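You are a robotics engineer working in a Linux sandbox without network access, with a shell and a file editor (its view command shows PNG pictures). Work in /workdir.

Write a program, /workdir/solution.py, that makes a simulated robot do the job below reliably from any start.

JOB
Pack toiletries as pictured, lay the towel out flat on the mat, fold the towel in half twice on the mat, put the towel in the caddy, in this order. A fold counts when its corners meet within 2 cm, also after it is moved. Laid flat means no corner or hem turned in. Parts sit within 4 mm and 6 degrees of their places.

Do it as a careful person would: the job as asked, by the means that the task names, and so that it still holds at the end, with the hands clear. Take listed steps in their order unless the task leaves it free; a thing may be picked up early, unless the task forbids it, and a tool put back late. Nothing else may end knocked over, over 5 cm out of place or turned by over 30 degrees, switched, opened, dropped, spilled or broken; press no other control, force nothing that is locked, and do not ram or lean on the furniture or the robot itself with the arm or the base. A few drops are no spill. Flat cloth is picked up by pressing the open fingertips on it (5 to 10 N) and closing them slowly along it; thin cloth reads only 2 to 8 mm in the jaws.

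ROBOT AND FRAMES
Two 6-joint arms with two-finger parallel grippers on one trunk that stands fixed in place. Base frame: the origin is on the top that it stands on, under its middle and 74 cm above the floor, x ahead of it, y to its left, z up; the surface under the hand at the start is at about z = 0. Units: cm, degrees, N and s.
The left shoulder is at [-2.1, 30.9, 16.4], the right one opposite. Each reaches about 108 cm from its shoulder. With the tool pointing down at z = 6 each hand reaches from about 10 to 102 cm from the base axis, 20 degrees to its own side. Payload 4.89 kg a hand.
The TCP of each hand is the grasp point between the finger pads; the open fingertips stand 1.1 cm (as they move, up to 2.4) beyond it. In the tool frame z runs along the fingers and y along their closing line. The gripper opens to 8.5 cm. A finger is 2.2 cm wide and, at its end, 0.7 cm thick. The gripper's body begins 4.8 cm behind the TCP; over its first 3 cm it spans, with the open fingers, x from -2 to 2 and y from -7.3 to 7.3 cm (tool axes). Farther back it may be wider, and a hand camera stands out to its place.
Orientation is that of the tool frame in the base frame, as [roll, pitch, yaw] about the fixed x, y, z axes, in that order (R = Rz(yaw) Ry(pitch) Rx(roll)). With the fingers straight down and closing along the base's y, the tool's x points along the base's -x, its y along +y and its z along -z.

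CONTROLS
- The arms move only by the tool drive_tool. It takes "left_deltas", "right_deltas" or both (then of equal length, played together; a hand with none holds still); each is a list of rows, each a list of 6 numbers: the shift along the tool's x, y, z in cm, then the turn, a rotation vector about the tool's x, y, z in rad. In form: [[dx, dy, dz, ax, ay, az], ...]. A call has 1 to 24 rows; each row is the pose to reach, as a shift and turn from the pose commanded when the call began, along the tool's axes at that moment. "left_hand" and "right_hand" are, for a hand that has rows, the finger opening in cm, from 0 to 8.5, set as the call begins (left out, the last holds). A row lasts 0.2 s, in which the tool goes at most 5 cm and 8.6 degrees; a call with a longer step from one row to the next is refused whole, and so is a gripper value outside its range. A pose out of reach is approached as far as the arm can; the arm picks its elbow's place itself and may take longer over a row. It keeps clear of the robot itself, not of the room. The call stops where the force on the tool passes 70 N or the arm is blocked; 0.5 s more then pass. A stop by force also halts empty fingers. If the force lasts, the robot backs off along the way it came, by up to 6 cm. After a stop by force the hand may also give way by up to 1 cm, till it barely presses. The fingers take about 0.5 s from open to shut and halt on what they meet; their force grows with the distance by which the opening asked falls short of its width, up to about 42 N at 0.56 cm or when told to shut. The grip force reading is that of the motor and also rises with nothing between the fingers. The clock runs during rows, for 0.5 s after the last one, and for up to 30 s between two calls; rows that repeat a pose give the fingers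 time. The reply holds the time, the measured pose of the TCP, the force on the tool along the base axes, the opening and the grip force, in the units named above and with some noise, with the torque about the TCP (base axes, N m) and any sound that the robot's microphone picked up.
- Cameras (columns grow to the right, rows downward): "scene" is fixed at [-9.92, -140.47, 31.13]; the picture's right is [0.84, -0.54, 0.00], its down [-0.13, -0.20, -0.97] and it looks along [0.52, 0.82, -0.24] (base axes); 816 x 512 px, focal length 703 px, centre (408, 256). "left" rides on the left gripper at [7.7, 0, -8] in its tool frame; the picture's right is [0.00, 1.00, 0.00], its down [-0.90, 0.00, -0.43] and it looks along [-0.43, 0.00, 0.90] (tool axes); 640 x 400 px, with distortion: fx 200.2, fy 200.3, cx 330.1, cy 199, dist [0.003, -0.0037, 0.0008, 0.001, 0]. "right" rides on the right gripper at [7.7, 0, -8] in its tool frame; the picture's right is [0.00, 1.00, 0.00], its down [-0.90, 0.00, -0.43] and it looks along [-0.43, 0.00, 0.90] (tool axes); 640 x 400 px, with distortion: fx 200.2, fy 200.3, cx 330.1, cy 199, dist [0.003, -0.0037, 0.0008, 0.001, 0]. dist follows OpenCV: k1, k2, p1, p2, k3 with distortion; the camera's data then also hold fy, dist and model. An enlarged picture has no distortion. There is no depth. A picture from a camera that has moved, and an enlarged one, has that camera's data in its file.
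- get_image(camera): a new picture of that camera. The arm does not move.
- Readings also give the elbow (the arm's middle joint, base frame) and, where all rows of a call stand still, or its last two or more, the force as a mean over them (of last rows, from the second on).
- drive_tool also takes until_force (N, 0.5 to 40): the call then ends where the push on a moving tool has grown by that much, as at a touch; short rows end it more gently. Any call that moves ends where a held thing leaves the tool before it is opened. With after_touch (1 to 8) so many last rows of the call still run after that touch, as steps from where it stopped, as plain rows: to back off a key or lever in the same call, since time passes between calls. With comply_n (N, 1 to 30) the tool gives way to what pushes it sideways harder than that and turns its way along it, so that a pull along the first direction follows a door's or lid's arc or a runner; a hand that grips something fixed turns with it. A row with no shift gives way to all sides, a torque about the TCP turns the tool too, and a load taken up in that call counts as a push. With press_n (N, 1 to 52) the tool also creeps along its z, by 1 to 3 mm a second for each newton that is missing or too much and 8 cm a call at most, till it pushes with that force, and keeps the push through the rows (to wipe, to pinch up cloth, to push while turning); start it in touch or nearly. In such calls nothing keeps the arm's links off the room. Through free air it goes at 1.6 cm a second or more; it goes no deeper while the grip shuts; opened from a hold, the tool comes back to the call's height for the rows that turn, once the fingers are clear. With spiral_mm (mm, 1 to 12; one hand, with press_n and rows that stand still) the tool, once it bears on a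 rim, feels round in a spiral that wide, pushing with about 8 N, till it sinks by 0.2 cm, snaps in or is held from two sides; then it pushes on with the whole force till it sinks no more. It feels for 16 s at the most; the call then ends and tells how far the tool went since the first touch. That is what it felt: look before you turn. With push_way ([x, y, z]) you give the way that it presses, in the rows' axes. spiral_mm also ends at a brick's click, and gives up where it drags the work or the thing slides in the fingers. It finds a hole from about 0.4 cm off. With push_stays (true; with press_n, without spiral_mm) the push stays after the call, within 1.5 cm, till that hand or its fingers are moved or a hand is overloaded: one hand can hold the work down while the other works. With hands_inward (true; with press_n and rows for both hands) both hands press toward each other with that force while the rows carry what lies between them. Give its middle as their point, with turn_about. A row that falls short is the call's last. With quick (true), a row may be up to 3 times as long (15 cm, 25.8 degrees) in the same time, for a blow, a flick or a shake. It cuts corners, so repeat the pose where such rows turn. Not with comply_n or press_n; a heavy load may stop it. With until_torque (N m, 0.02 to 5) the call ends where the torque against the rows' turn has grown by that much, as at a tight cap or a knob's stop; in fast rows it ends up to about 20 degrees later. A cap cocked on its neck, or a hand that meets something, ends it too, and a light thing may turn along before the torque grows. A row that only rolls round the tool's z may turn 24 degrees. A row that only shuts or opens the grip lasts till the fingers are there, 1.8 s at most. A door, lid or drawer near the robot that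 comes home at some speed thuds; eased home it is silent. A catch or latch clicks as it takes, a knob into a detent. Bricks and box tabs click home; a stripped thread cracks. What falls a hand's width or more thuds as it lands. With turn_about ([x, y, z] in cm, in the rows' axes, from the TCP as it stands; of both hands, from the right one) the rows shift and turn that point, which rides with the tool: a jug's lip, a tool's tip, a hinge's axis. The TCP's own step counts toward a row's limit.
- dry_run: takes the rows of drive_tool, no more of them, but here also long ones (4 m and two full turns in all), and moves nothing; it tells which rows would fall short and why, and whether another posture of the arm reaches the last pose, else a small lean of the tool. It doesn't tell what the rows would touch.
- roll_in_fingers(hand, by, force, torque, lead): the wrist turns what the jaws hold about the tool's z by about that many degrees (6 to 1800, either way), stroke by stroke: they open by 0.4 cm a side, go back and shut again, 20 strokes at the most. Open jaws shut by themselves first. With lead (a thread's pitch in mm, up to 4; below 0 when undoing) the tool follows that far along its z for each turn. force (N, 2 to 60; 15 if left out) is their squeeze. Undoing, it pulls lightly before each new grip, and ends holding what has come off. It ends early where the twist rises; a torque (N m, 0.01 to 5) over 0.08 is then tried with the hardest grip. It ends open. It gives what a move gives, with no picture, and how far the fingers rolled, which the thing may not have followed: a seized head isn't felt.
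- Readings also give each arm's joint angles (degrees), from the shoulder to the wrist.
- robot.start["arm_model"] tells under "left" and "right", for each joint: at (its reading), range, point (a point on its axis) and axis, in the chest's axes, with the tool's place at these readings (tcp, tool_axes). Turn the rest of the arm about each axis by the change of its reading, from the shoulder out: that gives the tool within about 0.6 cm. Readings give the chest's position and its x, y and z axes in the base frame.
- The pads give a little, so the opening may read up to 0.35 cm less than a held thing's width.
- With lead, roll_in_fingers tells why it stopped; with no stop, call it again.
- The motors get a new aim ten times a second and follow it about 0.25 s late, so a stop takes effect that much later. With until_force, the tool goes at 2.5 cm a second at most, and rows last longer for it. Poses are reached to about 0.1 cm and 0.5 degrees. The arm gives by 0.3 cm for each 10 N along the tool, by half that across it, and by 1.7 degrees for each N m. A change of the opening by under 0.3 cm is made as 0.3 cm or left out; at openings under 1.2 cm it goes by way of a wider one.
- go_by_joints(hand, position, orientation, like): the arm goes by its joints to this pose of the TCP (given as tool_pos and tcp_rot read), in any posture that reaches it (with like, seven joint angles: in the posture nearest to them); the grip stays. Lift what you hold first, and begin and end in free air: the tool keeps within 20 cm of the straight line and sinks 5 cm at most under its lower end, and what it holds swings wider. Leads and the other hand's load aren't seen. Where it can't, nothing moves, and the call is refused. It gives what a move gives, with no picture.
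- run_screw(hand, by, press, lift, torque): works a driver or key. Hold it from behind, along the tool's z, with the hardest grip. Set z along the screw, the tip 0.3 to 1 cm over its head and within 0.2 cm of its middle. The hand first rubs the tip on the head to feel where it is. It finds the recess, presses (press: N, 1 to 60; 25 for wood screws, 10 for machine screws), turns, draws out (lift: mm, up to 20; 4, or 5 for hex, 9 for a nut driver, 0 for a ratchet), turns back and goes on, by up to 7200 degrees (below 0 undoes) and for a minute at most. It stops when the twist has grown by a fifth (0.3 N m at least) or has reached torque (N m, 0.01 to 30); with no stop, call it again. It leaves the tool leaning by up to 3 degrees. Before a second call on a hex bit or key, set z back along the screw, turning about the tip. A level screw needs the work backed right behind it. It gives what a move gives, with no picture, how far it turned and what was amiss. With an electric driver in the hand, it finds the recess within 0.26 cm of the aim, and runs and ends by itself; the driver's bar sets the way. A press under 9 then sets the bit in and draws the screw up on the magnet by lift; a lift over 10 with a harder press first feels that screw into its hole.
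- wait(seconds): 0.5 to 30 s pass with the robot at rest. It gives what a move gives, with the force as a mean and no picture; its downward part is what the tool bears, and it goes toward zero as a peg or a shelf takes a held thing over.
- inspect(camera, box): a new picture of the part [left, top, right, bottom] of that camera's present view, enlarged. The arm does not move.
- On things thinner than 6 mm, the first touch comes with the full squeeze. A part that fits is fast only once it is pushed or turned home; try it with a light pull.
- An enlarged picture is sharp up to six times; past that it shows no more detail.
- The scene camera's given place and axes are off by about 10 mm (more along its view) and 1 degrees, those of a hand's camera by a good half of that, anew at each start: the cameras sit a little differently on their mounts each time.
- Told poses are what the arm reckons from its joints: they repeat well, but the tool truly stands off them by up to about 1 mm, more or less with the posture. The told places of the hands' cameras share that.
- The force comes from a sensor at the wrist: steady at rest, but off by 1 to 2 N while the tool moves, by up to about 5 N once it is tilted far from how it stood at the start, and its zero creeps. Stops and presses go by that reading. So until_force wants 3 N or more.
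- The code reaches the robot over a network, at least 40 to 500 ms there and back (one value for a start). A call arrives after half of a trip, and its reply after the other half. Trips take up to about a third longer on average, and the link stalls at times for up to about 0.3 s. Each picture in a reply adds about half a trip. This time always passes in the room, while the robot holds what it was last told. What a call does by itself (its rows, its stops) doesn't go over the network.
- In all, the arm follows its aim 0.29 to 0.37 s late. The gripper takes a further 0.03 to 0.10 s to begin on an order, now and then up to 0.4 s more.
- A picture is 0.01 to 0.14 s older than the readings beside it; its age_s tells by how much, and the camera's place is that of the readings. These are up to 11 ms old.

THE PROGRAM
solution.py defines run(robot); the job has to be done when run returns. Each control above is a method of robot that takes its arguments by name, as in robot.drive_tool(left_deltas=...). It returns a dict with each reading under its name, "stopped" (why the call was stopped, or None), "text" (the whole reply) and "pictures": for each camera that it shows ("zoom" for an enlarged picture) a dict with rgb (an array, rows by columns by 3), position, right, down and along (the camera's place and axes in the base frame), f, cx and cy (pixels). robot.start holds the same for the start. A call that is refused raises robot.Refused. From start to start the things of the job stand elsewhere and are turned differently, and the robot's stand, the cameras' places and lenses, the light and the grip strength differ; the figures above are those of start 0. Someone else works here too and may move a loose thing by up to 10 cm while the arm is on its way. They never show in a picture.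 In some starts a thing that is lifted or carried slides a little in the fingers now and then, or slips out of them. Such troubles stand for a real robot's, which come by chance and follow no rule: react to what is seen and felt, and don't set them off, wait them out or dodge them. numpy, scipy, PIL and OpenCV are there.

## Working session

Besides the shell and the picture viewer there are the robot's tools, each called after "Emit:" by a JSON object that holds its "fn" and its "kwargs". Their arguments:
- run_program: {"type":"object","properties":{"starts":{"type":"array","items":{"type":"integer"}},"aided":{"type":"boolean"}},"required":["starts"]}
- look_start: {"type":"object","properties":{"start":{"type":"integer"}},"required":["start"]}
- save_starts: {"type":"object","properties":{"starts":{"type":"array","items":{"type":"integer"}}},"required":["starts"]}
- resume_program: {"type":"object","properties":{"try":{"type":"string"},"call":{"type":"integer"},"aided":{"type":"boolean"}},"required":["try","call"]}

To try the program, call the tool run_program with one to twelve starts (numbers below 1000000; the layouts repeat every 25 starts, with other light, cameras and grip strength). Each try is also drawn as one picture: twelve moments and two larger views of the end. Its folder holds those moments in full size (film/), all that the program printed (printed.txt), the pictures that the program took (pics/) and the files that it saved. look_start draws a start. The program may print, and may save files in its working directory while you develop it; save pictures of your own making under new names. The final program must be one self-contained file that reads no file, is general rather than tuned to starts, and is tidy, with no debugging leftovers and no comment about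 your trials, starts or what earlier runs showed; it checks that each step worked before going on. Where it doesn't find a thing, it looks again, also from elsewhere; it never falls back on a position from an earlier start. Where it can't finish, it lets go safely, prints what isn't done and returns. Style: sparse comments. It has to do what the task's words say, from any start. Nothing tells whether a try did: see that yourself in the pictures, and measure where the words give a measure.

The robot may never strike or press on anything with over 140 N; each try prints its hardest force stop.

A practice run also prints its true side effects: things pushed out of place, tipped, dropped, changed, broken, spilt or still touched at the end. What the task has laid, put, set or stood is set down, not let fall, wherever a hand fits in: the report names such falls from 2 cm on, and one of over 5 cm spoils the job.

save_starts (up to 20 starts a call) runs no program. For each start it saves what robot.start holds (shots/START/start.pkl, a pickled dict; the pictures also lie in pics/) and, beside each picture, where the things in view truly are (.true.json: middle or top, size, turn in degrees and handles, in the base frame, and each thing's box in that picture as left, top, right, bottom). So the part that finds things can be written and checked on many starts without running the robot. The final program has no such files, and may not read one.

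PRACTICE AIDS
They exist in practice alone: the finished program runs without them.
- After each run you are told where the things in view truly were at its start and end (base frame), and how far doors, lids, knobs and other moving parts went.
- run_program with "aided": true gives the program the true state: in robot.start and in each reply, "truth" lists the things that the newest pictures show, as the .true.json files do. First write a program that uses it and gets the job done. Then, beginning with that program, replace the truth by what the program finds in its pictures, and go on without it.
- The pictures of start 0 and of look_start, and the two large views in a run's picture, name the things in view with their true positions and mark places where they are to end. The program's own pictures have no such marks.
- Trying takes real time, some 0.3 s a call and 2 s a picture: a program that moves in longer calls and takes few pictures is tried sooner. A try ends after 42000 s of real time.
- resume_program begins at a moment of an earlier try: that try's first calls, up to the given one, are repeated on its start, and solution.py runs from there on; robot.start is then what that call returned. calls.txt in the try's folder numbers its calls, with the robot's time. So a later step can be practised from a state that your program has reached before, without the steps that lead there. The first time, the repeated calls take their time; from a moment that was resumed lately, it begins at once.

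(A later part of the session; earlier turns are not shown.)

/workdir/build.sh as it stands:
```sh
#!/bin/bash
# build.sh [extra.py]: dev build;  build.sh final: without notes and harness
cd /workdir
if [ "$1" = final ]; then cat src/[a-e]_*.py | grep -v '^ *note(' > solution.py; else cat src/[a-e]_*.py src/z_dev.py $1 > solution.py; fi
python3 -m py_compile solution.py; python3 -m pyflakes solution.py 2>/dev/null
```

```bash
cd /workdir && cat src/b_vision.py src/z_dev.py; cat s2.py lg.sh; for d in runs/099_*; do echo $d $(ls $d | wc -l); done
```

```text
# ---------------------------------------------------------------- things and how they are seen

@dataclass(frozen=True)
class Colour:
    """A sector of the plane of log(R/G) and log(B/G), and the channel mix that shows its edges."""
    hue: float
    spread: float
    least: float
    mix: tuple


BLUE = Colour(146, 17, 0.28, (-1, 0, 1))
GREEN = Colour(-146, 22, 0.17, (-0.6, 1, -0.4))
PINK = Colour(24, 22, 0.1, (0.55, -1, 0.45))
PURPLE = Colour(76, 30, 0.25, (0.5, -1, 0.5))
YELLOW = Colour(-82, 14, 0.5, (0.3, 0.7, -1))
TEAL = Colour(174, 11, 0.45, (-1, 1, 0))
WOOD = Colour(-58, 16, 0.19, (1, 0, -1))
GREY = Colour(115, 40, 0.0, (-1, 0, 1))
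OVEREXPOSED = np.log(252)


@dataclass(eq=False)
class Thing:
    """A rigid thing as convex pieces; its origin is under its middle, x along its length."""
    name: str
    colour: Colour
    shape: list

    @property
    def size(self):
        return np.vstack(self.shape).max(0) * (2, 2, 1)


@dataclass(eq=False)
class Part(Thing):
    """The fingertips take it grip_height above its foot; its seat is given in the caddy's frame."""
    grip_width: float
    grip_height: float
    seat: tuple
    clicks: bool = False


CADDY = Thing("caddy", BLUE, [np.vstack([block(35, 19, 3.1, 3.1, 1.2), block(34.7, 18.7, 0.3, 0.3, 1.2)])])
MAT = Thing("mat", GREY, [block(40, 55, 0.2, 0.2, 1.5)])
DISH = Part("soap dish", GREEN, [block(8.6, 5.8, 0.75, 1.05), block(7.8, 5, 0.3, 1.65, 0.5)],
            5.2, 1.25, (12.72, 3.85, 0.4))
SOAP = Part("soap", PINK, [block(6.95, 4.15, 0.1, 2.4, 0.74, 0.74)], 4.2, 1.4, (12.72, 3.85, 0.8))
LID = Part("dish lid", GREEN, [block(8.62, 5.82, 0.1, 1.95)], 5.9, 0.85, (12.72, 3.85, 1.55), clicks=True)
BOTTLE = Part("shampoo", PURPLE, [block(4.34, 2.73, 0, 8.1, 0.57, 0.57), block(1.6, 1.6, 8, 9.1, 0.8)],
              2.8, 6.2, (12.7, -5.74, 0.4))
CAP = Part("shampoo cap", YELLOW, [block(2.54, 2.54, 0, 1.58, 1.27)], 2.6, 0.4, (12.7, -5.74, 8.8), clicks=True)
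PARTS = (DISH, SOAP, LID, BOTTLE, CAP)
LEAFLET_X = 55.0

# How far a fit may stray from its guess: shifts and turns along the thing's own axes.
ON_LEVEL = (5, 5, 0, 0, 0, 30)
UPRIGHT = (5, 5, 1, 0, 0, 30)
ANYHOW = (2, 2, 2, 15, 15, 30)
SLID_DOWN = (0.02, 0.05, 1, 0, 0, 0)


def colour_cast(log):
    """The tint that a camera gives to the white things in its picture."""
    tint = log - log[..., 1:2]
    pale = (norm(tint, axis=2) < 0.25) & (log.max(2) < OVEREXPOSED)
    return np.median(tint[pale & (log[..., 1] > np.percentile(log[pale, 1], 97) - 0.3)], axis=0)


class View:
    """One picture of a hand's camera."""

    def __init__(self, arm, picture):
        self.arm, self.rgb = arm, picture["rgb"].astype(np.float32)
        self.focal, self.centre = picture["f"], np.array([picture["cx"], picture["cy"]]) - 0.5
        self.told = frame(*picture["position"])
        self.told[:3, :3] = np.transpose([picture["right"], picture["down"], picture["along"]])
        self.log = np.log(cv2.GaussianBlur(self.rgb, (0, 0), 0.8) + 6)
        if arm.cast is None:
            arm.cast = colour_cast(self.log)
        self.log -= np.where(self.log > OVEREXPOSED, np.minimum(arm.cast, 0), arm.cast)
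        red, blue = self.log[..., 0] - self.log[..., 1], self.log[..., 2] - self.log[..., 1]
        self.hue, self.saturation = np.degrees(np.arctan2(blue, red)), np.hypot(red, blue)
        self.neutral = (self.saturation < 0.3) & (red - blue < 0.19)
        self.hand = self.silhouette(hand_shape(arm.opening), arm.pose)
        self.masks = {}

    @property
    def camera(self):
        return self.told @ self.arm.mount

    def project(self, points):
        points = apply(inv(self.camera), points)
        return self.centre + self.focal * points[..., :2] / np.maximum(points[..., 2:], 0.5)

    def ground(self, pixels, z):
        """Where the rays through these pixels meet the level z."""
        camera = self.camera
        rays = (np.asarray(pixels) - self.centre) / self.focal @ camera[:3, :2].T + camera[:3, 2]
        return spot(camera) + rays * (z - camera[2, 3]) / np.minimum(rays[..., 2:], -0.05)

    def sample(self, image, points):
        pixels = self.project(points)
        return map_coordinates(image, [pixels[..., 1], pixels[..., 0]], order=1, mode="nearest")

    def silhouette(self, shape, pose):
        mask = np.zeros(self.hue.shape, np.uint8)
        for piece in shape:
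            pixels = self.project(apply(pose, piece)).round().astype(np.int32)
            cv2.fillPoly(mask, [cv2.convexHull(pixels)], 1)
        return mask

    def mask(self, colour):
        if colour not in self.masks:
            mask = (abs(wrap(self.hue - colour.hue)) < colour.spread) & (self.saturation > colour.least)
            if colour is GREY:
                table = np.median(np.append(self.log[self.mask(WOOD) > 0, 0], 5))
                mask = self.neutral & (self.log[..., 0] < table - 0.35)
            mask &= (self.log.max(2) > 3.7) & (self.hand == 0)
            self.masks[colour] = cv2.morphologyEx(mask.astype(np.uint8), cv2.MORPH_OPEN, np.ones((3, 3)))
        return self.masks[colour]

    def covering(self, thing):
        """Where other things may be in front of this one."""
        if thing is MAT:
            return cv2.morphologyEx(1 - (self.mask(GREY) | self.mask(WOOD)), cv2.MORPH_OPEN, np.ones((9, 9)))
        return np.max([self.mask(colour) for colour in {GREEN, PURPLE, YELLOW, TEAL} - {thing.colour}], 0)

    def blobs(self, colour):
        """Contour and area of each patch of a colour; the bottle's is closed over its label."""
        mask = self.mask(colour)
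        if colour is PURPLE:
            _, labels = cv2.connectedComponents(mask)
            before_leaflet = self.ground(np.argwhere(mask)[:, ::-1], 0)[:, 0] < LEAFLET_X
            mask = mask & np.isin(labels, labels[mask > 0][before_leaflet])
            mask = cv2.morphologyEx(mask, cv2.MORPH_CLOSE, np.ones((35, 35)))
        contours, _ = cv2.findContours(mask, cv2.RETR_EXTERNAL, cv2.CHAIN_APPROX_NONE)
        return [(contour[:, 0], cv2.drawContours(np.zeros_like(self.hand), [contour], 0, 1, -1))
                for contour in contours if len(contour) > 20]

    def sighting(self, thing, pose):
        """What the picture shows of a thing that stands about at this pose."""
        expected = self.silhouette(thing.shape, pose)
        return Sighting(self, thing, [(contour, area) for contour, area in self.blobs(thing.colour)
                                      if (area & expected).sum() > 0.25 * area.sum()])

    def candidates(self, thing):
        """A rough pose and a sighting for each patch on the table that has the thing's colour and size."""
        found = []
        for blob in self.blobs(thing.colour):
            points = self.ground(blob[0], min(thing.size[2], 3))[:, :2].astype(np.float32)
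            (x, y), sides, yaw = cv2.minAreaRect(points)
            if 5 < x < LEAFLET_X and 0.4 * thing.size.min() < min(sides) and \
                    0.5 * thing.size[0] < max(sides) < 1.3 * norm(thing.size) + thing.size[2]:
                found.append((frame(x, y, 0, yaw + 90 * np.argmax(sides)), Sighting(self, thing, [blob])))
        return found


class Sighting:
    """The area and the free outline of one thing in one picture."""

    def __init__(self, view, thing, blobs):
        self.view, self.thing = view, thing
        self.area = sum((area for _, area in blobs), np.zeros_like(view.hand))
        self.hidden = view.hand | view.covering(thing)
        doubtful = cv2.dilate(self.hidden, np.ones((13, 13)), borderValue=1) | (1 - view.mask(thing.colour))
        channel = cv2.GaussianBlur(view.rgb @ np.float32(thing.colour.mix), (0, 0), 1)
        outline = [sharpened(contour, channel)[doubtful[contour[:, 1], contour[:, 0]] == 0]
                   for contour, _ in blobs]
        outline = np.vstack([np.zeros((0, 2)), *outline])
        self.outline = outline[::1 + len(outline) // 200]

    def gaps(self, pose):
        """Distances in pixels from the outline seen to that of the thing at this pose."""
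        hulls = [ConvexHull(self.view.project(apply(pose, piece))).equations for piece in self.thing.shape]
        return np.min([(self.outline @ hull[:, :2].T + hull[:, 2]).max(1) for hull in hulls], 0)

    def misfit(self, pose):
        return np.mean([*np.minimum(abs(self.gaps(pose)), 5), 5])

    def agreement(self, pose):
        expected, shown = self.view.silhouette(self.thing.shape, pose), self.hidden == 0
        return (expected & self.area)[shown].sum() / ((expected | self.area)[shown].sum() + 10)


def sharpened(contour, channel):
    """Moves each point of a contour across it to where the channel falls most steeply."""
    points = gaussian_filter1d(contour.astype(float), 1, axis=0, mode="wrap")
    outward = unit(gaussian_filter1d(points, 2.5, axis=0, order=1, mode="wrap")[:, ::-1] * (-1, 1))
    steps = np.arange(-4, 4.1, 0.25)
    probes = points[:, None] + steps[:, None] * outward[:, None]
    profiles = map_coordinates(channel, [probes[..., 1], probes[..., 0]], order=1, mode="nearest")
    fall = -gaussian_filter1d(profiles, 2, axis=1, order=1, mode="nearest")
    weights = np.maximum(fall - 0.6 * fall.max(1, keepdims=True), 0) + 1e-9
    return points + outward * (weights @ steps / weights.sum(1))[:, None]


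def solve(gaps, freedom):
    """The values, each within about its freedom, that close the gaps; stray gaps count little."""
    spread = np.diag(freedom)[np.flatnonzero(freedom)]
    shares = np.zeros(len(spread))
    for scale in (16, 8, 8, 4, 4, 2, 2, 1, 0.6, 0.6):
        now = gaps(shares @ spread)
        slopes = np.array([(gaps(shares @ spread + 1e-3 * step) - now) / 1e-3 for step in spread])
        weighted = slopes / (4 + 4 * (now / scale) ** 2)
        change = np.linalg.solve(weighted @ slopes.T + np.eye(len(spread)), weighted @ now + shares)
        shares -= change / max(1, abs(change).max())
    return shares @ spread


def fit(sightings, guess, freedom):
    def gaps(values):
        return np.concatenate([sighting.gaps(guess @ offset(values)) for sighting in sightings])

    return guess @ offset(solve(gaps, freedom))


def calibrate(arm, views, poses):
    """Finds how the camera sits on the hand from several views of the same things.

    Returns the things' poses and the gap, in pixels, that is left in the worst view.
    """
    sightings = [view.sighting(thing, pose) for view in views for thing, pose in poses.items()]
    sightings = [s for s in sightings if len(s.outline) > 20]
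    found = {}

    def gaps(values):
        arm.mount = offset(values)
        for k, thing in enumerate(poses, 1):
            found[thing] = poses[thing] @ offset(values[6 * k:])
        return np.concatenate([[0], *(s.gaps(found[s.thing]) for s in sightings)])

    gaps(solve(gaps, (0.7,) * 6 + ON_LEVEL * len(poses)))
    left = [[abs(s.gaps(found[s.thing])) for s in sightings if s.view is view] for view in views]
    return found, max(np.median(np.concatenate(each or [[np.inf]])) for each in left)




# ================================================================ dev harness
import pickle, sys, traceback
np.set_printoptions(precision=2, suppress=True, linewidth=250)
_log = open('log.txt', 'w')
def _fmt(a):
    if isinstance(a, np.ndarray) and a.shape == (4, 4): return f'{np.r_[spot(a), heading(a)]}'
    if isinstance(a, (float, np.floating)): return f'{a:.2f}'
    return str(a).replace('\n', '')
def note(*a): print('  #', *map(_fmt, a), file=_log, flush=True)
def where(): return [f'{f.name}:{f.line[:50]}' for f in traceback.extract_tb(sys.exc_info()[2]) if f.name != 'expect'][-1]
_WATCH = ('caddy', 'soap dish', 'pink soap', 'soap dish lid', 'travel shampoo', 'shampoo cap', 'towel', 'white toiletry tray', 'caddy leaflet', 'mosquito trap', 'emergency lantern', 'charging chart')
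class _Spy:
    def __init__(s, robot): s._r = robot; s.start = robot.start; s.Refused = robot.Refused; s.n = 0; s.T = {}; s.truth = robot.start.get('truth'); s.all = {}
    def __getattr__(s, name):
        f = getattr(s._r, name)
        def call(**kw):
            rep = f(**kw); s.n += 1; s.last = rep
            who = [fr.name for fr in traceback.extract_stack()[:-1] if fr.name not in ('drive', 'move', 'stay', 'travel', '_look', 'look', '<listcomp>', '<dictcomp>')][-1]
            if name == 'drive_tool':
                for h in ('left', 'right'):
                    if h + '_deltas' in kw:
                        o = {k: round(v, 1) for k, v in kw.items() if isinstance(v, (int, float))}
                        snd = [l for l in rep['text'].split('\n') if not l.startswith(('left_', 'right_', 'time_s', 'chest', 'stopped in', 'left joints', 'right joints', 'truth', 'head pan', 'stops so far'))]
                        print(f"{s.n} {who} {h[0]} t={rep['time_s']} p={rep[h+'_tool_pos']} r={rep[h+'_tcp_rot']} F={rep[h+'_contact_force']} o={rep[h+'_opening']} g={rep[h+'_grip_force']} {o or ''} {'STOP ' + rep['stopped'].replace('the force on the tool changed by as much as was asked; the', 'touch' + ' ' * 200)[11:150].strip() if rep['stopped'] else ''} {snd or ''}", file=_log, flush=True)
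            if rep.get('truth'):
                s.truth = rep['truth']
                for t in s.truth:
                    if t['name'] in _WATCH and 'centre' in t:
                        s.all[t['name']] = t
                        v = np.r_[t['centre'], t['yaw'] / 10, t['tilt'] / 10] if 'yaw' in t else np.r_[np.ravel(t['own_corners']), t['top_z']] / 3
                        if t['name'] not in s.T or abs(v - s.T[t['name']]).max() > .05:
                            s.T[t['name']] = v
                            print('      =', t['name'], *((t['centre'], t['yaw'], t['tilt']) if 'yaw' in t else (t['own_corners'], t['top_z'], t['lies_open'])), file=_log, flush=True)
            s.who = who
            return rep
        return call
_plain_look = Arm.look
def _look(self, *a, **k):
    v = _plain_look(self, *a, **k); s = self.rig.robot
    name = f'w{s.n:03d}_{s.who}_{self.name[0]}'
    print(name, file=_log, flush=True)
    pickle.dump(dict(pic=s.last['pictures']['zoom'], truth=list(s.all.values()), mount=self.mount, st={k: x for k, x in self.rig.readings.items() if k not in ('pictures', 'truth')}), open(name + '.pkl', 'wb'))
    return v
Arm.look = _look
_plain_run = run
def run(robot):
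    global SPY
    SPY = _Spy(robot)
    try: (globals().get('dev_run') or _plain_run)(SPY)
    except Exception:
        print(traceback.format_exc(), file=_log, flush=True); raise
def REL(tag, F):
    if 'towel' not in SPY.all: return ''
    c = np.array(SPY.all['towel']['own_corners']); e = apply(inv(F), c)
    print('  # REL', tag, ''.join('(%.1f %.1f)' % tuple(v) for v in (e - e[1])[[0, 2, 3], :2]), '=%.1f' % max(norm((a - b)[:2]) for a in c for b in c), 'c1', e[1].round(1), 'z0', c[0, 2], 'top', SPY.all['towel']['top_z'], file=_log, flush=True); return ''
_fails = [0]
def FAIL(): _fails[0] -= 1; return _fails[0] >= 0
# s2.py RUN: offsets (c0)(c2)(c3) from c1 in the towel's own axes (x toward fold-1 crease, y toward fold-2 crease)
import sys,glob,re,ast,numpy as np
f=lambda v:'(%.1f %.1f)'%tuple(v[:2])
def rot(e,a): a=np.radians(a); return e[:,:2]@np.array([[np.cos(a),-np.sin(a)],[np.sin(a),np.cos(a)]])
for d in sorted(glob.glob('runs/%s_*'%sys.argv[1]),key=lambda s:int(s.split('start')[1].split('_')[0])):
    out=[d.split('start')[1]+':']; prev=None; c=None; cad=None
    for l in open(d+'/log.txt'):
        m=re.match(r'(\d+) ',l)
        if m: n=m.group(1)
        if l.startswith('      = towel'): c=np.array(ast.literal_eval(l[l.index('[['):l.index(']]')+2])); top=l[l.index(']]')+2:].split()[0]
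        if l.startswith('      = caddy ['): cad=ast.literal_eval(l[l.index('['):l.index(']')+1])
        s=None
        if c is not None:
            if '# STAGE once' in l: s=f'once {f(c[3]-c[0])}{f(c[2]-c[1])}'
            m=re.search('# STAGE (twice|stowed)',l)
            if m:
                e=rot(c-c[1],dict(twice=0,stowed=-90)[m.group(1)])
                s=('twice' if 'twice' in l else 'END')+f' {f(e[0])}{f(e[2])}{f(e[3])} ={max(np.linalg.norm((a-b)[:2]) for a in c for b in c):.1f} t{top}'
                if 'stowed' in l: s+=' c1'+f(c[1]-cad)
        elif re.search('STAGE (once|twice|stowed)',l): s=l.split()[2]
        if '# STAGE flat' in l: out.append('f')
        if s and s!=prev: out.append(f'@{n} '+s); prev=s
        elif s: out.append('.')
        if re.search(r'^\d+ pinch',l) and "'press_n'" in l: out.append('p'+re.search(r' o=(\S+)',l).group(1))
        if 'STAGE scooped' in l: out.append('s'+l.split()[3])
        if 'SETBACK' in l: out.append(f'SB@{n}:'+l.split()[2].split(':')[0])
        if 'UNFINISHED' in l or 'Error' in l: out.append(l.strip()[:70])
        if 'STOP' in l and 'touch' not in l: out.append(f'STOP@{n}')
        if 'out of reach' in l: out.append(f'REACH@{n}')
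        if '# TAG' in l: out.append(l.split('TAG')[1].strip())
    print(*out)
#!/bin/bash
# lg.sh RUN FROM TO : compact log between call numbers
awk -v a=$2 -v b=$3 '/^[0-9]+ /{n=$1} /^w[0-9]+/{n=substr($1,2,3)+0} n>=a&&n<=b' runs/$1/log.txt | sed -E "s/\[.head pan[^]]*\].\]//; s/'(right|left)_hand'/h/; s/'until_force'/uf/; s/'press_n'/pn/; s/stopped in row//; s/ +/ /g; s/, /,/g; s/-?180\.0,-?0\.[01],//; s/-?179\.[89],-?0\.[01],//" | cut -c1-${4:-200}
runs/099_start55 0
runs/099_start56 0
runs/099_start57 0
runs/099_start58 0
runs/099_start59 0
runs/099_start60 0
runs/099_start61 0
runs/099_start62 0
runs/099_start63 0
runs/099_start64 0
runs/099_start67 0
runs/099_start69 0
```

```bash
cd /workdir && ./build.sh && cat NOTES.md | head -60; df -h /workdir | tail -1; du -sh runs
```

```text
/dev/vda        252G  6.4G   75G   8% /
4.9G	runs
```

Emit:
{"fn": "run_program", "kwargs": {"starts": [59,64], "aided": true}}

```text
start 59: the program ran to its end; ended at 486 s after 215 calls; force stops 0; side effects: none; picture: runs/100_start59/film.png
truly, at the start (base frame, cm): caddy middle [33.4, -92.8, 1.6], turned -93.0 degrees; soap dish middle [28.5, -68.5, 1.3], turned -91.0 degrees; pink soap middle [37.0, -68.7, 1.6], turned -86.0 degrees; travel shampoo middle [42.8, -76.9, 5.1], turned -1.0 degrees; soap dish lid middle [45.3, -68.9, 1.5], turned -91.0 degrees; shampoo cap middle [31.8, -76.7, 1.3], turned 89.0 degrees; towel middle [42.1, -21.4, 0.4], its own corners [[27.9, 1.2, 0.3], [28.6, -43.0, 0.4], [56.2, -43.2, 0.4], [54.9, 0.8, 0.8]], 100% lying open; mat top [38.5, -33.0, 0.2], turned -90.0 degrees; caddy top [28.7, -92.5, 0.4], turned -93.0 degrees; mosquito trap middle [46.7, 4.7, 6.8], turned -93.0 degrees; emergency lantern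 middle [47.3, 16.4, 7.5], turned -90.0 degrees; green lead middle [32.0, 13.8, 0.2]; wifi router middle [48.1, 27.8, 7.3], turned -90.0 degrees; white toiletry tray middle [37.0, -71.2, 0.6], turned -91.0 degrees; yellow lead middle [22.5, 10.3, 0.2]; green small plug middle [34.2, 28.5, 0.5], turned 0.0 degrees
truly, at the end (base frame, cm): caddy middle [33.4, -92.8, 1.6], turned -93.0 degrees; soap dish middle [46.3, -89.7, 1.3], turned -94.0 degrees; travel shampoo middle [45.7, -99.3, 5.1], turned -94.0 degrees; soap dish lid middle [46.3, -89.7, 2.6], turned -94.0 degrees; shampoo cap middle [45.7, -99.3, 9.5], turned 76.0 degrees; towel middle [27.9, -93.5, 1.7], its own corners [[19.0, -85.3, 3.1], [18.8, -86.2, 0.7], [18.4, -85.9, 1.3], [18.3, -85.9, 1.8]], 26% lying open; mat top [38.5, -33.0, 0.2], turned -90.0 degrees; caddy top [28.7, -92.5, 0.4], turned -93.0 degrees; charging chart middle [63.9, 39.0, 18.7], turned -90.0 degrees; battery pack middle [47.1, 61.2, 6.9], turned -90.0 degrees; wifi router middle [48.1, 27.8, 7.3], turned -90.0 degrees; caddy leaflet middle [64.3, -81.9, 13.3], turned -90.0 degrees; green small plug middle [34.2, 28.5, 0.5], turned 0.0 degrees; green wide plug middle [29.8, 28.7, 0.5], turned 0.0 degrees; yellow small plug middle [24.7, 24.2, 0.6], turned 0.0 degrees; emergency lantern middle [47.3, 16.4, 7.5], turned -90.0 degrees

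start 64: the program ran to its end; ended at 436 s after 201 calls; force stops 0; side effects: none; picture: runs/100_start64/film.png
truly, at the start (base frame, cm): caddy middle [33.2, -91.1, 1.6], turned -89.0 degrees; soap dish middle [31.5, -68.5, 1.3], turned -90.0 degrees; pink soap middle [40.0, -68.5, 1.6], turned -85.0 degrees; travel shampoo middle [46.0, -76.6, 5.1], turned 0.0 degrees; soap dish lid middle [48.3, -68.5, 1.5], turned -90.0 degrees; shampoo cap middle [35.0, -76.6, 1.3], turned 90.0 degrees; towel middle [33.8, -19.8, 0.4], its own corners [[23.7, 5.0, 0.8], [16.6, -38.5, 0.3], [43.6, -44.0, 0.4], [50.4, -0.5, 0.3]], 100% lying open; mat top [38.5, -33.0, 0.2], turned -90.0 degrees; caddy top [28.5, -91.2, 0.4], turned -89.0 degrees; mosquito trap middle [47.0, 4.5, 6.8], turned -90.0 degrees; emergency lantern middle [47.3, 16.4, 7.5], turned -90.0 degrees; green lead middle [32.0, 13.8, 0.2]; wifi router middle [48.1, 27.8, 7.3], turned -90.0 degrees; yellow lead middle [22.5, 10.3, 0.2]; white toiletry tray middle [40.0, -71.0, 0.6], turned -90.0 degrees; green small plug middle [34.2, 28.5, 0.5], turned 0.0 degrees
truly, at the end (base frame, cm): caddy middle [33.3, -91.0, 1.6], turned -89.0 degrees; soap dish middle [45.9, -86.9, 1.3], turned -89.0 degrees; travel shampoo middle [46.2, -96.4, 5.1], turned -88.0 degrees; soap dish lid middle [45.9, -86.9, 2.6], turned -89.0 degrees; shampoo cap middle [46.2, -96.4, 9.5], turned 92.0 degrees; towel middle [29.0, -91.7, 1.6], its own corners [[20.2, -83.6, 2.3], [18.9, -85.4, 0.7], [18.6, -85.1, 1.3], [19.3, -84.3, 1.7]], 28% lying open; mat top [38.5, -33.0, 0.2], turned -90.0 degrees; caddy top [28.6, -91.2, 0.4], turned -89.0 degrees; caddy leaflet middle [64.9, -82.5, 13.3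], turned -90.0 degrees; charging chart middle [63.9, 39.0, 18.7], turned -90.0 degrees; battery pack middle [47.1, 61.2, 6.9], turned -90.0 degrees; wifi router middle [48.1, 27.8, 7.3], turned -90.0 degrees; green small plug middle [34.2, 28.5, 0.5], turned 0.0 degrees; green wide plug middle [29.8, 28.7, 0.5], turned 0.0 degrees; yellow small plug middle [24.7, 24.2, 0.6], turned 0.0 degrees; emergency lantern middle [47.3, 16.4, 7.5], turned -90.0 degrees
```

```bash
cd /workdir && python3 s2.py 100; ./lg.sh 100_start59 0 45 220
```

```text
59: f f f p0.43 p0.49 @160 once (-0.1 -1.2)(-0.3 -0.5) p0.96 @181 twice (-0.8 0.4)(-0.3 -0.4)(-0.2 -0.6) =1.2 t3.5 @208 END (-0.9 0.2)(-0.3 -0.4)(-0.3 -0.5) =0.9 t4.3 c1(-14.6 6.6)
64: f f p0.44 p0.44 @147 once (0.0 -1.2)(-0.3 -0.3) p0.99 @166 twice (-1.6 0.9)(-0.3 -0.3)(-1.1 -0.1) =1.8 t3.7 @194 END (-1.8 1.3)(-0.3 -0.3)(-1.1 0.4) =2.2 t3.8 c1(-14.4 5.6)
1 run l t=1.4 p=[47.41,-0.59,37.99] r=[180.0] F=[0.3,-0.5,-0.1] o=8.51 g=0.1 
1 run r t=1.4 p=[20.78,-91.13,38.01] r=[-179.9] F=[0.2,0.4,-0.1] o=8.51 g=0.1 
 = caddy [33.4,-92.8,1.6] -93.0 0
 = soap dish [28.5,-68.5,1.3] -91.0 0
 = pink soap [37.0,-68.7,1.6] -86.0 0
 = travel shampoo [42.8,-76.9,5.1] -1.0 0
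 = soap dish lid [45.3,-68.9,1.5] -91.0 0
 = shampoo cap [31.8,-76.7,1.3] 89.0 0
 = towel [[27.9,1.2,0.3],[28.6,-43.0,0.4],[56.2,-43.2,0.4],[54.9,0.8,0.8]] 1.0 1.0
 = mosquito trap [46.7,4.7,6.8] -93.0 0
 = emergency lantern [47.3,16.4,7.5] -90.0 0
2 <genexpr> l t=5.8 p=[36.02,54.97,39.99] r=[180.0] F=[0.1,-0.6,0.1] o=8.51 g=0.1 
 = charging chart [63.9,39.0,18.7] -90.0 0
3 <genexpr> r t=9.8 p=[34.04,-44.97,40.05] r=[-179.9] F=[0.0,-0.1,0.0] o=8.51 g=0.1 
w004_find_caddy_r
5 <genexpr> r t=13.6 p=[38.93,-78.95,23.95] r=[-179.9,0.2,179.6] F=[0.0,0.9,-0.1] o=8.51 g=0.0 
 = white toiletry tray [37.0,-71.2,0.6] -91.0 0
 = caddy leaflet [64.3,-81.9,13.3] -90.0 0
w006_find_caddy_r
7 <genexpr> r t=19.6 p=[40.05,-80.97,22.0] r=[20.1] F=[-0.1,0.4,-0.2] o=8.51 g=0.0 
8 <genexpr> r t=20.7 p=[40.05,-80.96,22.0] r=[20.1] F=[-0.1,0.1,0.1] o=8.51 g=0.0 
w009_find_caddy_r
10 <genexpr> r t=24.7 p=[44.41,-90.95,14.45] r=[179.9,-0.4,90.1] F=[0.2,0.4,0.0] o=8.51 g=0.1 
w011_find_caddy_r
 # calibrated 0.15 [ 33.21 -92.7 0. 176.75]
 # hollow soap dish 0.23
 # hollow soap dish 9.46
 # hollow dish lid 0.26
 # hollow dish lid 10.17
 # hollow soap dish 6.75
 # hollow soap dish 0.22
 # hollow dish lid 9.61
 # hollow dish lid 0.25
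12 <genexpr> r t=27.9 p=[31.06,-74.01,14.42] r=[90.2] F=[0.3,0.4,0.1] o=8.51 g=0.1 
w013_look_down_on_r
14 <genexpr> r t=30.3 p=[35.35,-67.13,14.53] r=[179.7,0.2,89.6] F=[-0.2,0.6,0.0] o=8.51 g=0.1 
w015_look_down_on_r
 # upright soap dish [ 28.42 -68.44 0.53 88.71] 0.37
 # hollow soap dish 6.15
 # hollow soap dish 6.15
16 <genexpr> r t=32.7 p=[28.47,-68.5,14.5] r=[-179.7,0.0,88.8] F=[0.4,0.1,0.4] o=6.8 g=0.1 {h: 6.8} 
17 pick r t=37.3 p=[28.46,-68.42,5.65] r=[88.8] F=[0.0,0.6,0.2] o=6.8 g=0.1 {uf: 8} 
w018_pick_r
 # close [ 28.38 -68.5 0.44 88.73] [[0.89 0.97] [0.21 0.98] [0.37 0.98]]
19 grip r t=39.5 p=[28.35,-68.48,3.63] r=[88.8] F=[0.1,0.2,0.0] o=6.8 g=0.0 {uf: 6} 
20 grip r t=41.6 p=[28.36,-68.51,3.66] r=[88.8] F=[0.0,0.7,3.7] o=5.21 g=31.7 {h: 4.5} 
 = soap dish [28.4,-68.5,1.3] -91.0 0
21 carry r t=47.0 p=[35.97,-90.83,7.8] r=[86.8] F=[-0.3,-0.1,-0.5] o=5.21 g=32.2 
 = soap dish [36.0,-90.8,5.3] -93.0 0
w022_place_r
 # slid [0. 0. 0.] [ 33.23 -92.72 0. -3.28]
23 place r t=50.0 p=[46.18,-89.7,7.79] r=[86.8] F=[-0.4,0.1,-0.3] o=5.21 g=32.1 
 = soap dish [46.2,-89.7,5.3] -93.0 0
24 place r t=53.9 p=[46.23,-89.66,3.7] r=[86.4] F=[-0.2,0.3,0.2] o=5.21 g=32.1 {uf: 5} STOP row 16 (right hand): touch 
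 = soap dish [46.3,-89.7,1.3] -94.0 0
25 place r t=56.0 p=[46.28,-89.7,3.68] r=[179.9,0.2,86.6] F=[1.3,3.7,13.9] o=5.21 g=31.9 {pn: 12} 
 = soap dish [46.3,-89.7,1.3] -93.0 0
 # press [ 0.12 -0.08 0.06]
26 place r t=58.0 p=[46.27,-89.7,3.68] r=[179.9,0.2,86.5] F=[-0.2,0.4,0.2] o=6.07 g=0.0 {h: 6.0} 
 = soap dish [46.3,-89.7,1.3] -94.0 0
27 rise r t=59.5 p=[46.21,-89.66,6.05] r=[179.9,0.2,86.5] F=[0.1,0.4,0.0] o=6.07 g=0.2 
28 <genexpr> r t=61.5 p=[46.23,-95.33,14.46] r=[89.9] F=[-0.1,0.6,-0.1] o=6.07 g=0.0 
w029_look_down_on_r
 # seated soap dish [ 0.03 -0. 0. ] [ 0. 0. -0.36] 0.97 0.80 [ 33.25 -92.75 0. -3.35]
30 <genexpr> r t=64.7 p=[36.77,-74.3,14.53] r=[89.9] F=[-0.1,0.3,0.0] o=6.07 g=0.0 
w031_look_down_on_r
32 <genexpr> r t=67.1 p=[43.84,-67.29,14.52] r=[179.7,0.0,90.4] F=[-0.4,0.5,-0.3] o=6.07 g=0.0 
w033_look_down_on_r
 # upright soap [ 36.88 -68.67 0.42 93.5 ] 0.23
34 <genexpr> r t=69.3 p=[36.85,-68.66,14.52] r=[93.3] F=[0.0,0.3,-0.6] o=5.81 g=0.1 {h: 5.8} 
35 pick r t=73.5 p=[36.9,-68.72,6.41] r=[93.3] F=[-0.2,0.5,0.3] o=5.81 g=0.2 {uf: 8} 
w036_pick_r
 # close [ 36.87 -68.66 0.45 93.57] [[0.15 0.98] [0.41 0.97] [0.24 0.98]]
37 grip r t=76.0 p=[36.88,-68.63,3.91] r=[-179.8,0.4,93.8] F=[-0.1,0.3,0.2] o=5.81 g=0.0 {uf: 6} 
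38 grip r t=78.4 p=[36.86,-68.63,3.94] r=[179.7,0.5,93.8] F=[-0.4,0.6,0.3] o=4.19 g=32.0 {h: 3.5} 
 = pink soap [36.9,-68.7,1.6] -86.0 0
39 carry r t=84.1 p=[36.13,-90.92,7.91] r=[-180.0,0.3,87.0] F=[-0.4,0.6,-0.6] o=4.19 g=32.3 
 = pink soap [36.2,-91.0,5.6] -93.0 0
w040_place_r
 # slid [0. 0. 0.] [ 33.26 -92.74 0. -3.31]
41 place r t=87.1 p=[46.15,-89.66,8.16] r=[179.6,0.4,86.5] F=[-0.4,0.4,-0.8] o=4.19 g=32.1 
 = pink soap [46.2,-89.7,5.8] -94.0 0
42 place r t=91.0 p=[46.15,-89.67,4.41] r=[179.7,0.4,86.5] F=[-0.5,0.4,0.6] o=4.19 g=32.6 {uf: 5} STOP row 15 (right hand): touch 
 = pink soap [46.2,-89.7,2.0] -94.0 0
43 place r t=93.0 p=[46.16,-89.68,4.39] r=[179.7,0.5,86.4] F=[-1.4,2.8,10.5] o=4.19 g=31.9 {pn: 12} 
 = soap dish [46.3,-89.7,1.3] -93.0 0
 = pink soap [46.2,-89.8,2.0] -94.0 0
 # press [-0. -0.08 0.1 ]
44 place r t=95.7 p=[46.16,-89.68,4.41] r=[179.7,0.4,86.5] F=[-0.2,0.2,-0.2] o=5.02 g=0.1 {h: 5.0} 
45 rise r t=97.2 p=[46.15,-89.67,7.31] r=[179.7,0.4,86.5] F=[0.1,0.2,-0.3] o=5.02 g=0.1 
```

```bash
cd /workdir && ./lg.sh 100_start64 146 200 190 | grep -v "caddy \[" ; ls runs/100_start64 | tail -22
```

```text
146 <genexpr> l t=314.4 p=[36.06,45.05,31.88] r=[-179.7,0.0,179.7] F=[-0.8,0.1,-0.4] o=8.01 g=0.1 
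147 <genexpr> r t=317.6 p=[41.6,-28.79,27.95] r=[179.8] F=[-0.3,-0.5,-0.3] o=8.51 g=0.2 {h: 8.5} 
w148_overview_r
 # sides [13.4 13.94] [44.37 44.05] [-2.31 0.47 0. -1.69]
 # STAGE once
 # jog 0.00
149 <genexpr> r t=321.2 p=[37.02,-14.05,7.67] r=[178.4] F=[0.0,0.0,-0.1] o=6.05 g=0.1 {h: 6.0} 
w150_look_closely_r
 # closely [-6.86 22.74] [-0.18 0.16]
151 touch r t=322.9 p=[36.84,-13.83,3.99] r=[178.4] F=[0.4,0.3,0.1] o=6.05 g=0.1 {h: 6.0} 
152 touch r t=324.8 p=[36.87,-13.8,2.7] r=[-179.6,-0.1,178.4] F=[0.3,0.2,2.1] o=6.05 g=0.6 {uf: 3.5} STOP row 6 (right hand): touch 
153 pinch r t=327.4 p=[36.96,-13.79,3.33] r=[-179.9,0.6,178.4] F=[1.1,-1.9,9.1] o=0.99 g=32.8 {pn: 7,h: 0.0} 
 = towel [[33.3,-9.5,0.4],[29.1,-50.7,0.4],[28.8,-51.0,1.1],[32.0,-9.7,2.6]] 3.7 0.48
154 lift r t=328.6 p=[36.86,-13.79,3.62] r=[-179.9,0.4,178.5] F=[0.6,-0.4,1.2] o=0.97 g=31.5 
 = towel [[33.3,-9.6,0.4],[29.1,-50.7,0.4],[28.8,-51.0,1.1],[31.9,-9.6,2.7]] 3.9 0.47
155 bring_over r t=333.6 p=[36.12,-41.73,7.37] r=[178.5] F=[0.0,-0.5,-0.4] o=0.97 g=30.8 
 = towel [[31.7,-38.0,3.7],[29.1,-50.7,0.4],[28.8,-51.0,1.1],[30.6,-38.0,6.0]] 7.5 0.27
w156_aim_r
 # WIDTH [7.03 9.48] -0.47
157 bring_over r t=337.8 p=[35.65,-41.27,7.54] r=[178.5] F=[0.2,-0.3,0.0] o=0.97 g=31.1 
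 = towel [[31.2,-37.6,3.8],[29.1,-50.7,0.4],[28.8,-51.0,1.1],[30.2,-37.6,6.1]] 7.7 0.27
w158_aim_r
 # WIDTH [6.63 9.92] 0.16
159 bring_over r t=339.6 p=[35.69,-41.52,7.42] r=[178.5] F=[-0.1,0.2,-0.2] o=0.97 g=30.9 
 = towel [[31.2,-37.8,3.7],[29.1,-50.7,0.4],[28.8,-51.0,1.1],[30.2,-37.8,6.0]] 7.6 0.27
160 let_go l t=341.0 p=[36.06,45.05,31.88] r=[179.7] F=[-0.7,0.2,-0.3] o=4.8 g=0.1 {h: 4.8,'left_hand': 4.8} 
160 let_go r t=341.0 p=[35.7,-41.52,7.53] r=[178.5] F=[-0.1,0.1,-0.1] o=4.84 g=0.1 {h: 4.8,'left_hand': 4.8} 
 = towel [[28.9,-37.1,2.9],[29.1,-50.7,0.4],[28.8,-51.0,1.1],[27.8,-40.4,4.5]] 4.7 0.27
161 lift l t=342.5 p=[36.06,45.05,35.9] r=[179.7] F=[-0.8,0.2,-0.3] o=4.8 g=0.0 
161 lift r t=342.5 p=[35.68,-41.5,11.52] r=[178.5] F=[0.3,0.6,-0.5] o=4.84 g=0.1 
162 rake r t=345.9 p=[35.76,-34.15,9.83] r=[-179.8,-0.4,-91.4] F=[-0.1,0.1,-0.5] o=5.57 g=0.0 {h: 5.5} 
163 rake r t=351.5 p=[35.25,-48.23,7.38] r=[179.9,0.3,-91.5] F=[0.1,0.2,-0.5] o=5.57 g=0.0 {h: 5.5} 
 = towel [[27.5,-49.8,2.2],[29.1,-50.7,0.4],[28.8,-51.0,1.0],[28.0,-50.8,1.4]] 3.7 0.28
164 rake r t=353.1 p=[35.29,-48.28,9.73] r=[179.9,0.3,-91.5] F=[-0.4,-0.1,-0.2] o=5.57 g=0.1 
165 <genexpr> l t=354.9 p=[35.96,45.01,32.07] r=[179.7] F=[-1.0,0.5,0.3] o=4.8 g=0.1 
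166 <genexpr> r t=359.1 p=[41.56,-28.7,28.03] r=[-179.9] F=[0.2,0.1,0.2] o=8.51 g=0.1 {h: 8.5} 
w167_overview_r
 # sides [13.36 15.07] [21.48 20.79] [-3.05 -7.49 0. -3.09]
 # STAGE twice 0.60
168 <genexpr> l t=361.1 p=[36.06,44.94,32.04] r=[179.8,0.2,-179.8] F=[-0.9,0.4,0.0] o=4.8 g=0.1 
169 <genexpr> r t=365.1 p=[35.6,-39.34,18.99] r=[-93.1] F=[0.1,0.3,0.4] o=7.52 g=0.0 {h: 7.5} 
w170_stow_r
 # REL seen (-1.6 0.8)(-0.3 -0.3)(-1.1 -0.1) =1.8 c1 [ -6.1 -10.5 0.4] z0 2.2 top 3.7
 # STAGE stow [-50.52 8.07 0. 86.7 ] [[ -6.66 11.56] [ -7.2 -10.62] [ 7.2 -11.1 ] [ 6.66 10.15]] 
171 <genexpr> r t=369.9 p=[35.98,-27.13,6.37] r=[134.8,0.0,-1.6] F=[-1.8,1.1,-3.0] o=6.05 g=0.0 {h: 6.0} 
172 take_crease r t=373.9 p=[35.78,-31.66,3.99] r=[134.8,0.0,-2.2] F=[-1.9,1.3,-2.9] o=6.05 g=0.7 
173 take_crease r t=375.1 p=[35.85,-30.77,3.69] r=[135.3,-0.2,-2.2] F=[-1.9,0.8,-3.3] o=4.05 g=0.0 {h: 4.0} 
174 take_crease r t=376.3 p=[35.84,-30.57,3.55] r=[141.9,0.0,-1.8] F=[-1.3,0.6,-2.4] o=2.55 g=0.1 {h: 2.5} 
175 take_crease r t=378.3 p=[35.87,-31.1,3.91] r=[154.8,0.0,-1.8] F=[-0.8,0.3,0.7] o=0.88 g=32.4 {h: 0.0} 
 = towel [[27.6,-49.5,2.2],[29.1,-50.6,0.4],[28.8,-50.9,1.0],[28.0,-50.6,1.4]] 4.1 0.27
176 take_crease r t=380.1 p=[35.74,-31.34,5.3] r=[154.9,0.1,-1.8] F=[-0.6,0.4,-1.7] o=0.88 g=31.4 
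 = towel [[27.6,-49.5,2.2],[29.1,-50.5,0.4],[28.8,-50.8,1.0],[28.0,-50.6,1.4]] 5.5 0.26
 # REL pinched 0.88 (-1.5 0.9)(-0.3 -0.3)(-1.1 -0.1) =1.8 c1 [ -6.1 -10.3 0.4] z0 2.2 top 5.5
 # 
177 lead r t=385.7 p=[46.71,-43.48,10.9] r=[174.9,0.4,-82.6] F=[-0.3,0.2,-0.2] o=0.84 g=30.6 
 = towel [[32.0,-39.2,2.3],[31.5,-41.1,0.4],[31.1,-40.9,1.0],[31.1,-40.0,1.4]] 11.2 0.21
178 lead r t=391.3 p=[30.91,-65.39,10.68] r=[167.7] F=[0.4,0.1,-0.2] o=0.84 g=30.1 
 = towel [[40.8,-52.1,2.2],[39.2,-50.9,0.4],[39.6,-50.6,1.0],[40.4,-50.9,1.4]] 10.9 0.22
179 lead r t=393.3 p=[29.42,-72.11,10.67] r=[167.7] F=[0.6,0.2,-0.3] o=0.84 g=30.4 
 = towel [[39.2,-58.5,2.1],[37.5,-57.2,0.4],[37.8,-57.0,1.0],[38.6,-57.4,1.2]] 10.9 0.23
 # REL led 0.35 (-1.9 0.9)(-0.3 -0.3)(-1.1 -0.0) =2.1 c1 [-4.7 -5. 0.4] z0 2.1 top 10.9
 # 
w180_lead_in_r
181 lead r t=399.3 p=[23.21,-102.18,10.69] r=[179.4,-0.3,167.9] F=[0.2,0.2,-0.3] o=0.84 g=30.2 
 = towel [[33.1,-88.0,2.3],[31.4,-86.9,0.7],[31.7,-86.6,1.4],[32.4,-87.2,1.7]] 10.9 0.24
182 lead r t=400.3 p=[23.22,-102.16,10.7] r=[179.5,-0.3,167.9] F=[0.2,0.1,-0.5] o=0.84 g=30.7 
 # REL led 1 (-1.9 0.7)(-0.2 -0.4)(-1.0 0.1) =2.0 c1 [-4.9 -5.4 0.7] z0 2.3 top 10.9
 # 
183 lead r t=404.4 p=[36.61,-89.8,10.83] r=[-82.6] F=[0.4,-0.5,-0.2] o=0.84 g=30.1 
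 = towel [[25.4,-82.3,1.9],[24.0,-83.7,0.7],[23.7,-83.3,1.4],[24.4,-82.7,1.5]] 11.1 0.2
184 lead_in r t=406.6 p=[38.97,-89.45,6.28] r=[169.8,-0.4,-82.7] F=[0.0,-0.7,0.7] o=0.84 g=30.1 
 = towel [[25.4,-82.3,1.9],[24.0,-83.7,0.7],[23.7,-83.4,1.4],[24.4,-82.7,1.5]] 6.6 0.23
185 stow r t=408.0 p=[38.96,-89.45,6.29] r=[169.8,-0.4,-82.7] F=[0.0,-0.6,-0.2] o=4.05 g=0.1 {h: 4.0} 
186 stow r t=410.2 p=[39.95,-89.32,12.22] r=[169.8,-0.4,-82.7] F=[0.3,0.0,-0.5] o=4.05 g=0.1 
 = towel [[25.4,-82.3,1.9],[24.0,-83.7,0.7],[23.7,-83.3,1.4],[24.4,-82.7,1.5]] 7.1 0.24
187 <genexpr> r t=414.3 p=[32.7,-90.37,18.92] r=[-180.0,0.2,-172.5] F=[0.8,0.2,-0.3] o=7.52 g=0.0 {h: 7.5} 
w188_stow_r
 # REL seen (-1.4 1.4)(-0.4 -0.3)(-1.0 0.4) =2.0 c1 [-5.8 -9.6 0.7] z0 1.9 top 7.1
 # STAGE stow [-1.6 5.13 0. -0.47] [[ -7.96 11.28] [ -6.94 -9.16] [ 7.05 -11.2 ] [ 7.96 9.2 ]] 
189 <genexpr> r t=416.7 p=[33.67,-89.3,8.43] r=[179.9,-0.3,-179.0] F=[0.7,0.0,-0.1] o=7.52 g=0.1 {h: 7.5} 
190 touch r t=418.1 p=[33.76,-89.37,4.4] r=[-179.9,0.2,-179.0] F=[0.2,0.2,0.6] o=7.52 g=0.0 {h: 7.5} 
191 touch r t=419.9 p=[33.8,-89.42,3.41] r=[-179.9,0.2,-179.0] F=[-0.4,0.4,2.8] o=7.57 g=1.2 {uf: 3.5} STOP row 5 (right hand): touch 
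192 draw r t=421.9 p=[28.71,-91.1,3.28] r=[-179.9,0.3,-179.1] F=[1.7,0.5,4.5] o=7.59 g=1.3 {pn: 5} 
 = towel [[20.2,-83.7,2.3],[19.0,-85.4,0.7],[18.6,-85.0,1.3],[19.4,-84.3,1.6]] 4.1 0.28
193 lift r t=423.4 p=[28.68,-91.08,8.11] r=[-179.9,0.2,-179.0] F=[-0.1,0.1,-0.2] o=7.52 g=0.1 
 = towel [[20.2,-83.6,2.3],[18.9,-85.4,0.7],[18.6,-85.1,1.3],[19.3,-84.3,1.7]] 3.8 0.28
194 <genexpr> r t=425.4 p=[29.6,-91.12,18.99] r=[-178.5] F=[0.2,-0.5,0.1] o=7.52 g=0.0 {h: 7.5} 
w195_stow_r
 # REL seen (-1.9 1.1)(-0.3 -0.3)(-1.1 0.3) =2.2 c1 [ -5.1 -11. 0.7] z0 2.3 top 3.8
 # STAGE stow [ 0.48 0.73 0. -7.01] [[ -6.57 10.66] [ -7.23 -9.84] [ 7.23 -10.97] [ 6.57 10.15]] 
 # STAGE stowed
196 <genexpr> r t=429.8 p=[45.9,-92.59,14.51] r=[90.0] F=[-0.1,0.3,0.0] o=7.52 g=0.1 
w197_look_down_on_r
 # seated dish lid [0. 0.01 0. ] [ 0. 0. -0.36] 0.99 0.26 [ 33.36 -91.02 0. 1.38]
198 <genexpr> r t=432.1 p=[46.19,-102.17,14.5] r=[90.0] F=[0.1,-0.1,-0.1] o=7.52 g=0.0 
w199_look_down_on_r
 # seated shampoo cap [0.05 0.1 0. ] [0. 0. 0.42] 0.92 0.31 [ 33.33 -90.97 0. 1.35]
200 rise r t=434.9 p=[46.2,-102.16,28.0] r=[90.0] F=[0.3,0.3,-0.5] o=7.52 g=0.0 
w104_find_mat_r.pkl
w107_find_mat_l.pkl
w109_find_mat_l.pkl
w111_find_mat_l.pkl
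w114_overview_r.pkl
w116_overview_r.pkl
w127_overview_r.pkl
w130_look_closely_r.pkl
w131_look_closely_l.pkl
w138_aim_r.pkl
w139_aim_l.pkl
w148_overview_r.pkl
w150_look_closely_r.pkl
w156_aim_r.pkl
w158_aim_r.pkl
w167_overview_r.pkl
w170_stow_r.pkl
w180_lead_in_r.pkl
w188_stow_r.pkl
w195_stow_r.pkl
w197_look_down_on_r.pkl
w199_look_down_on_r.pkl
```

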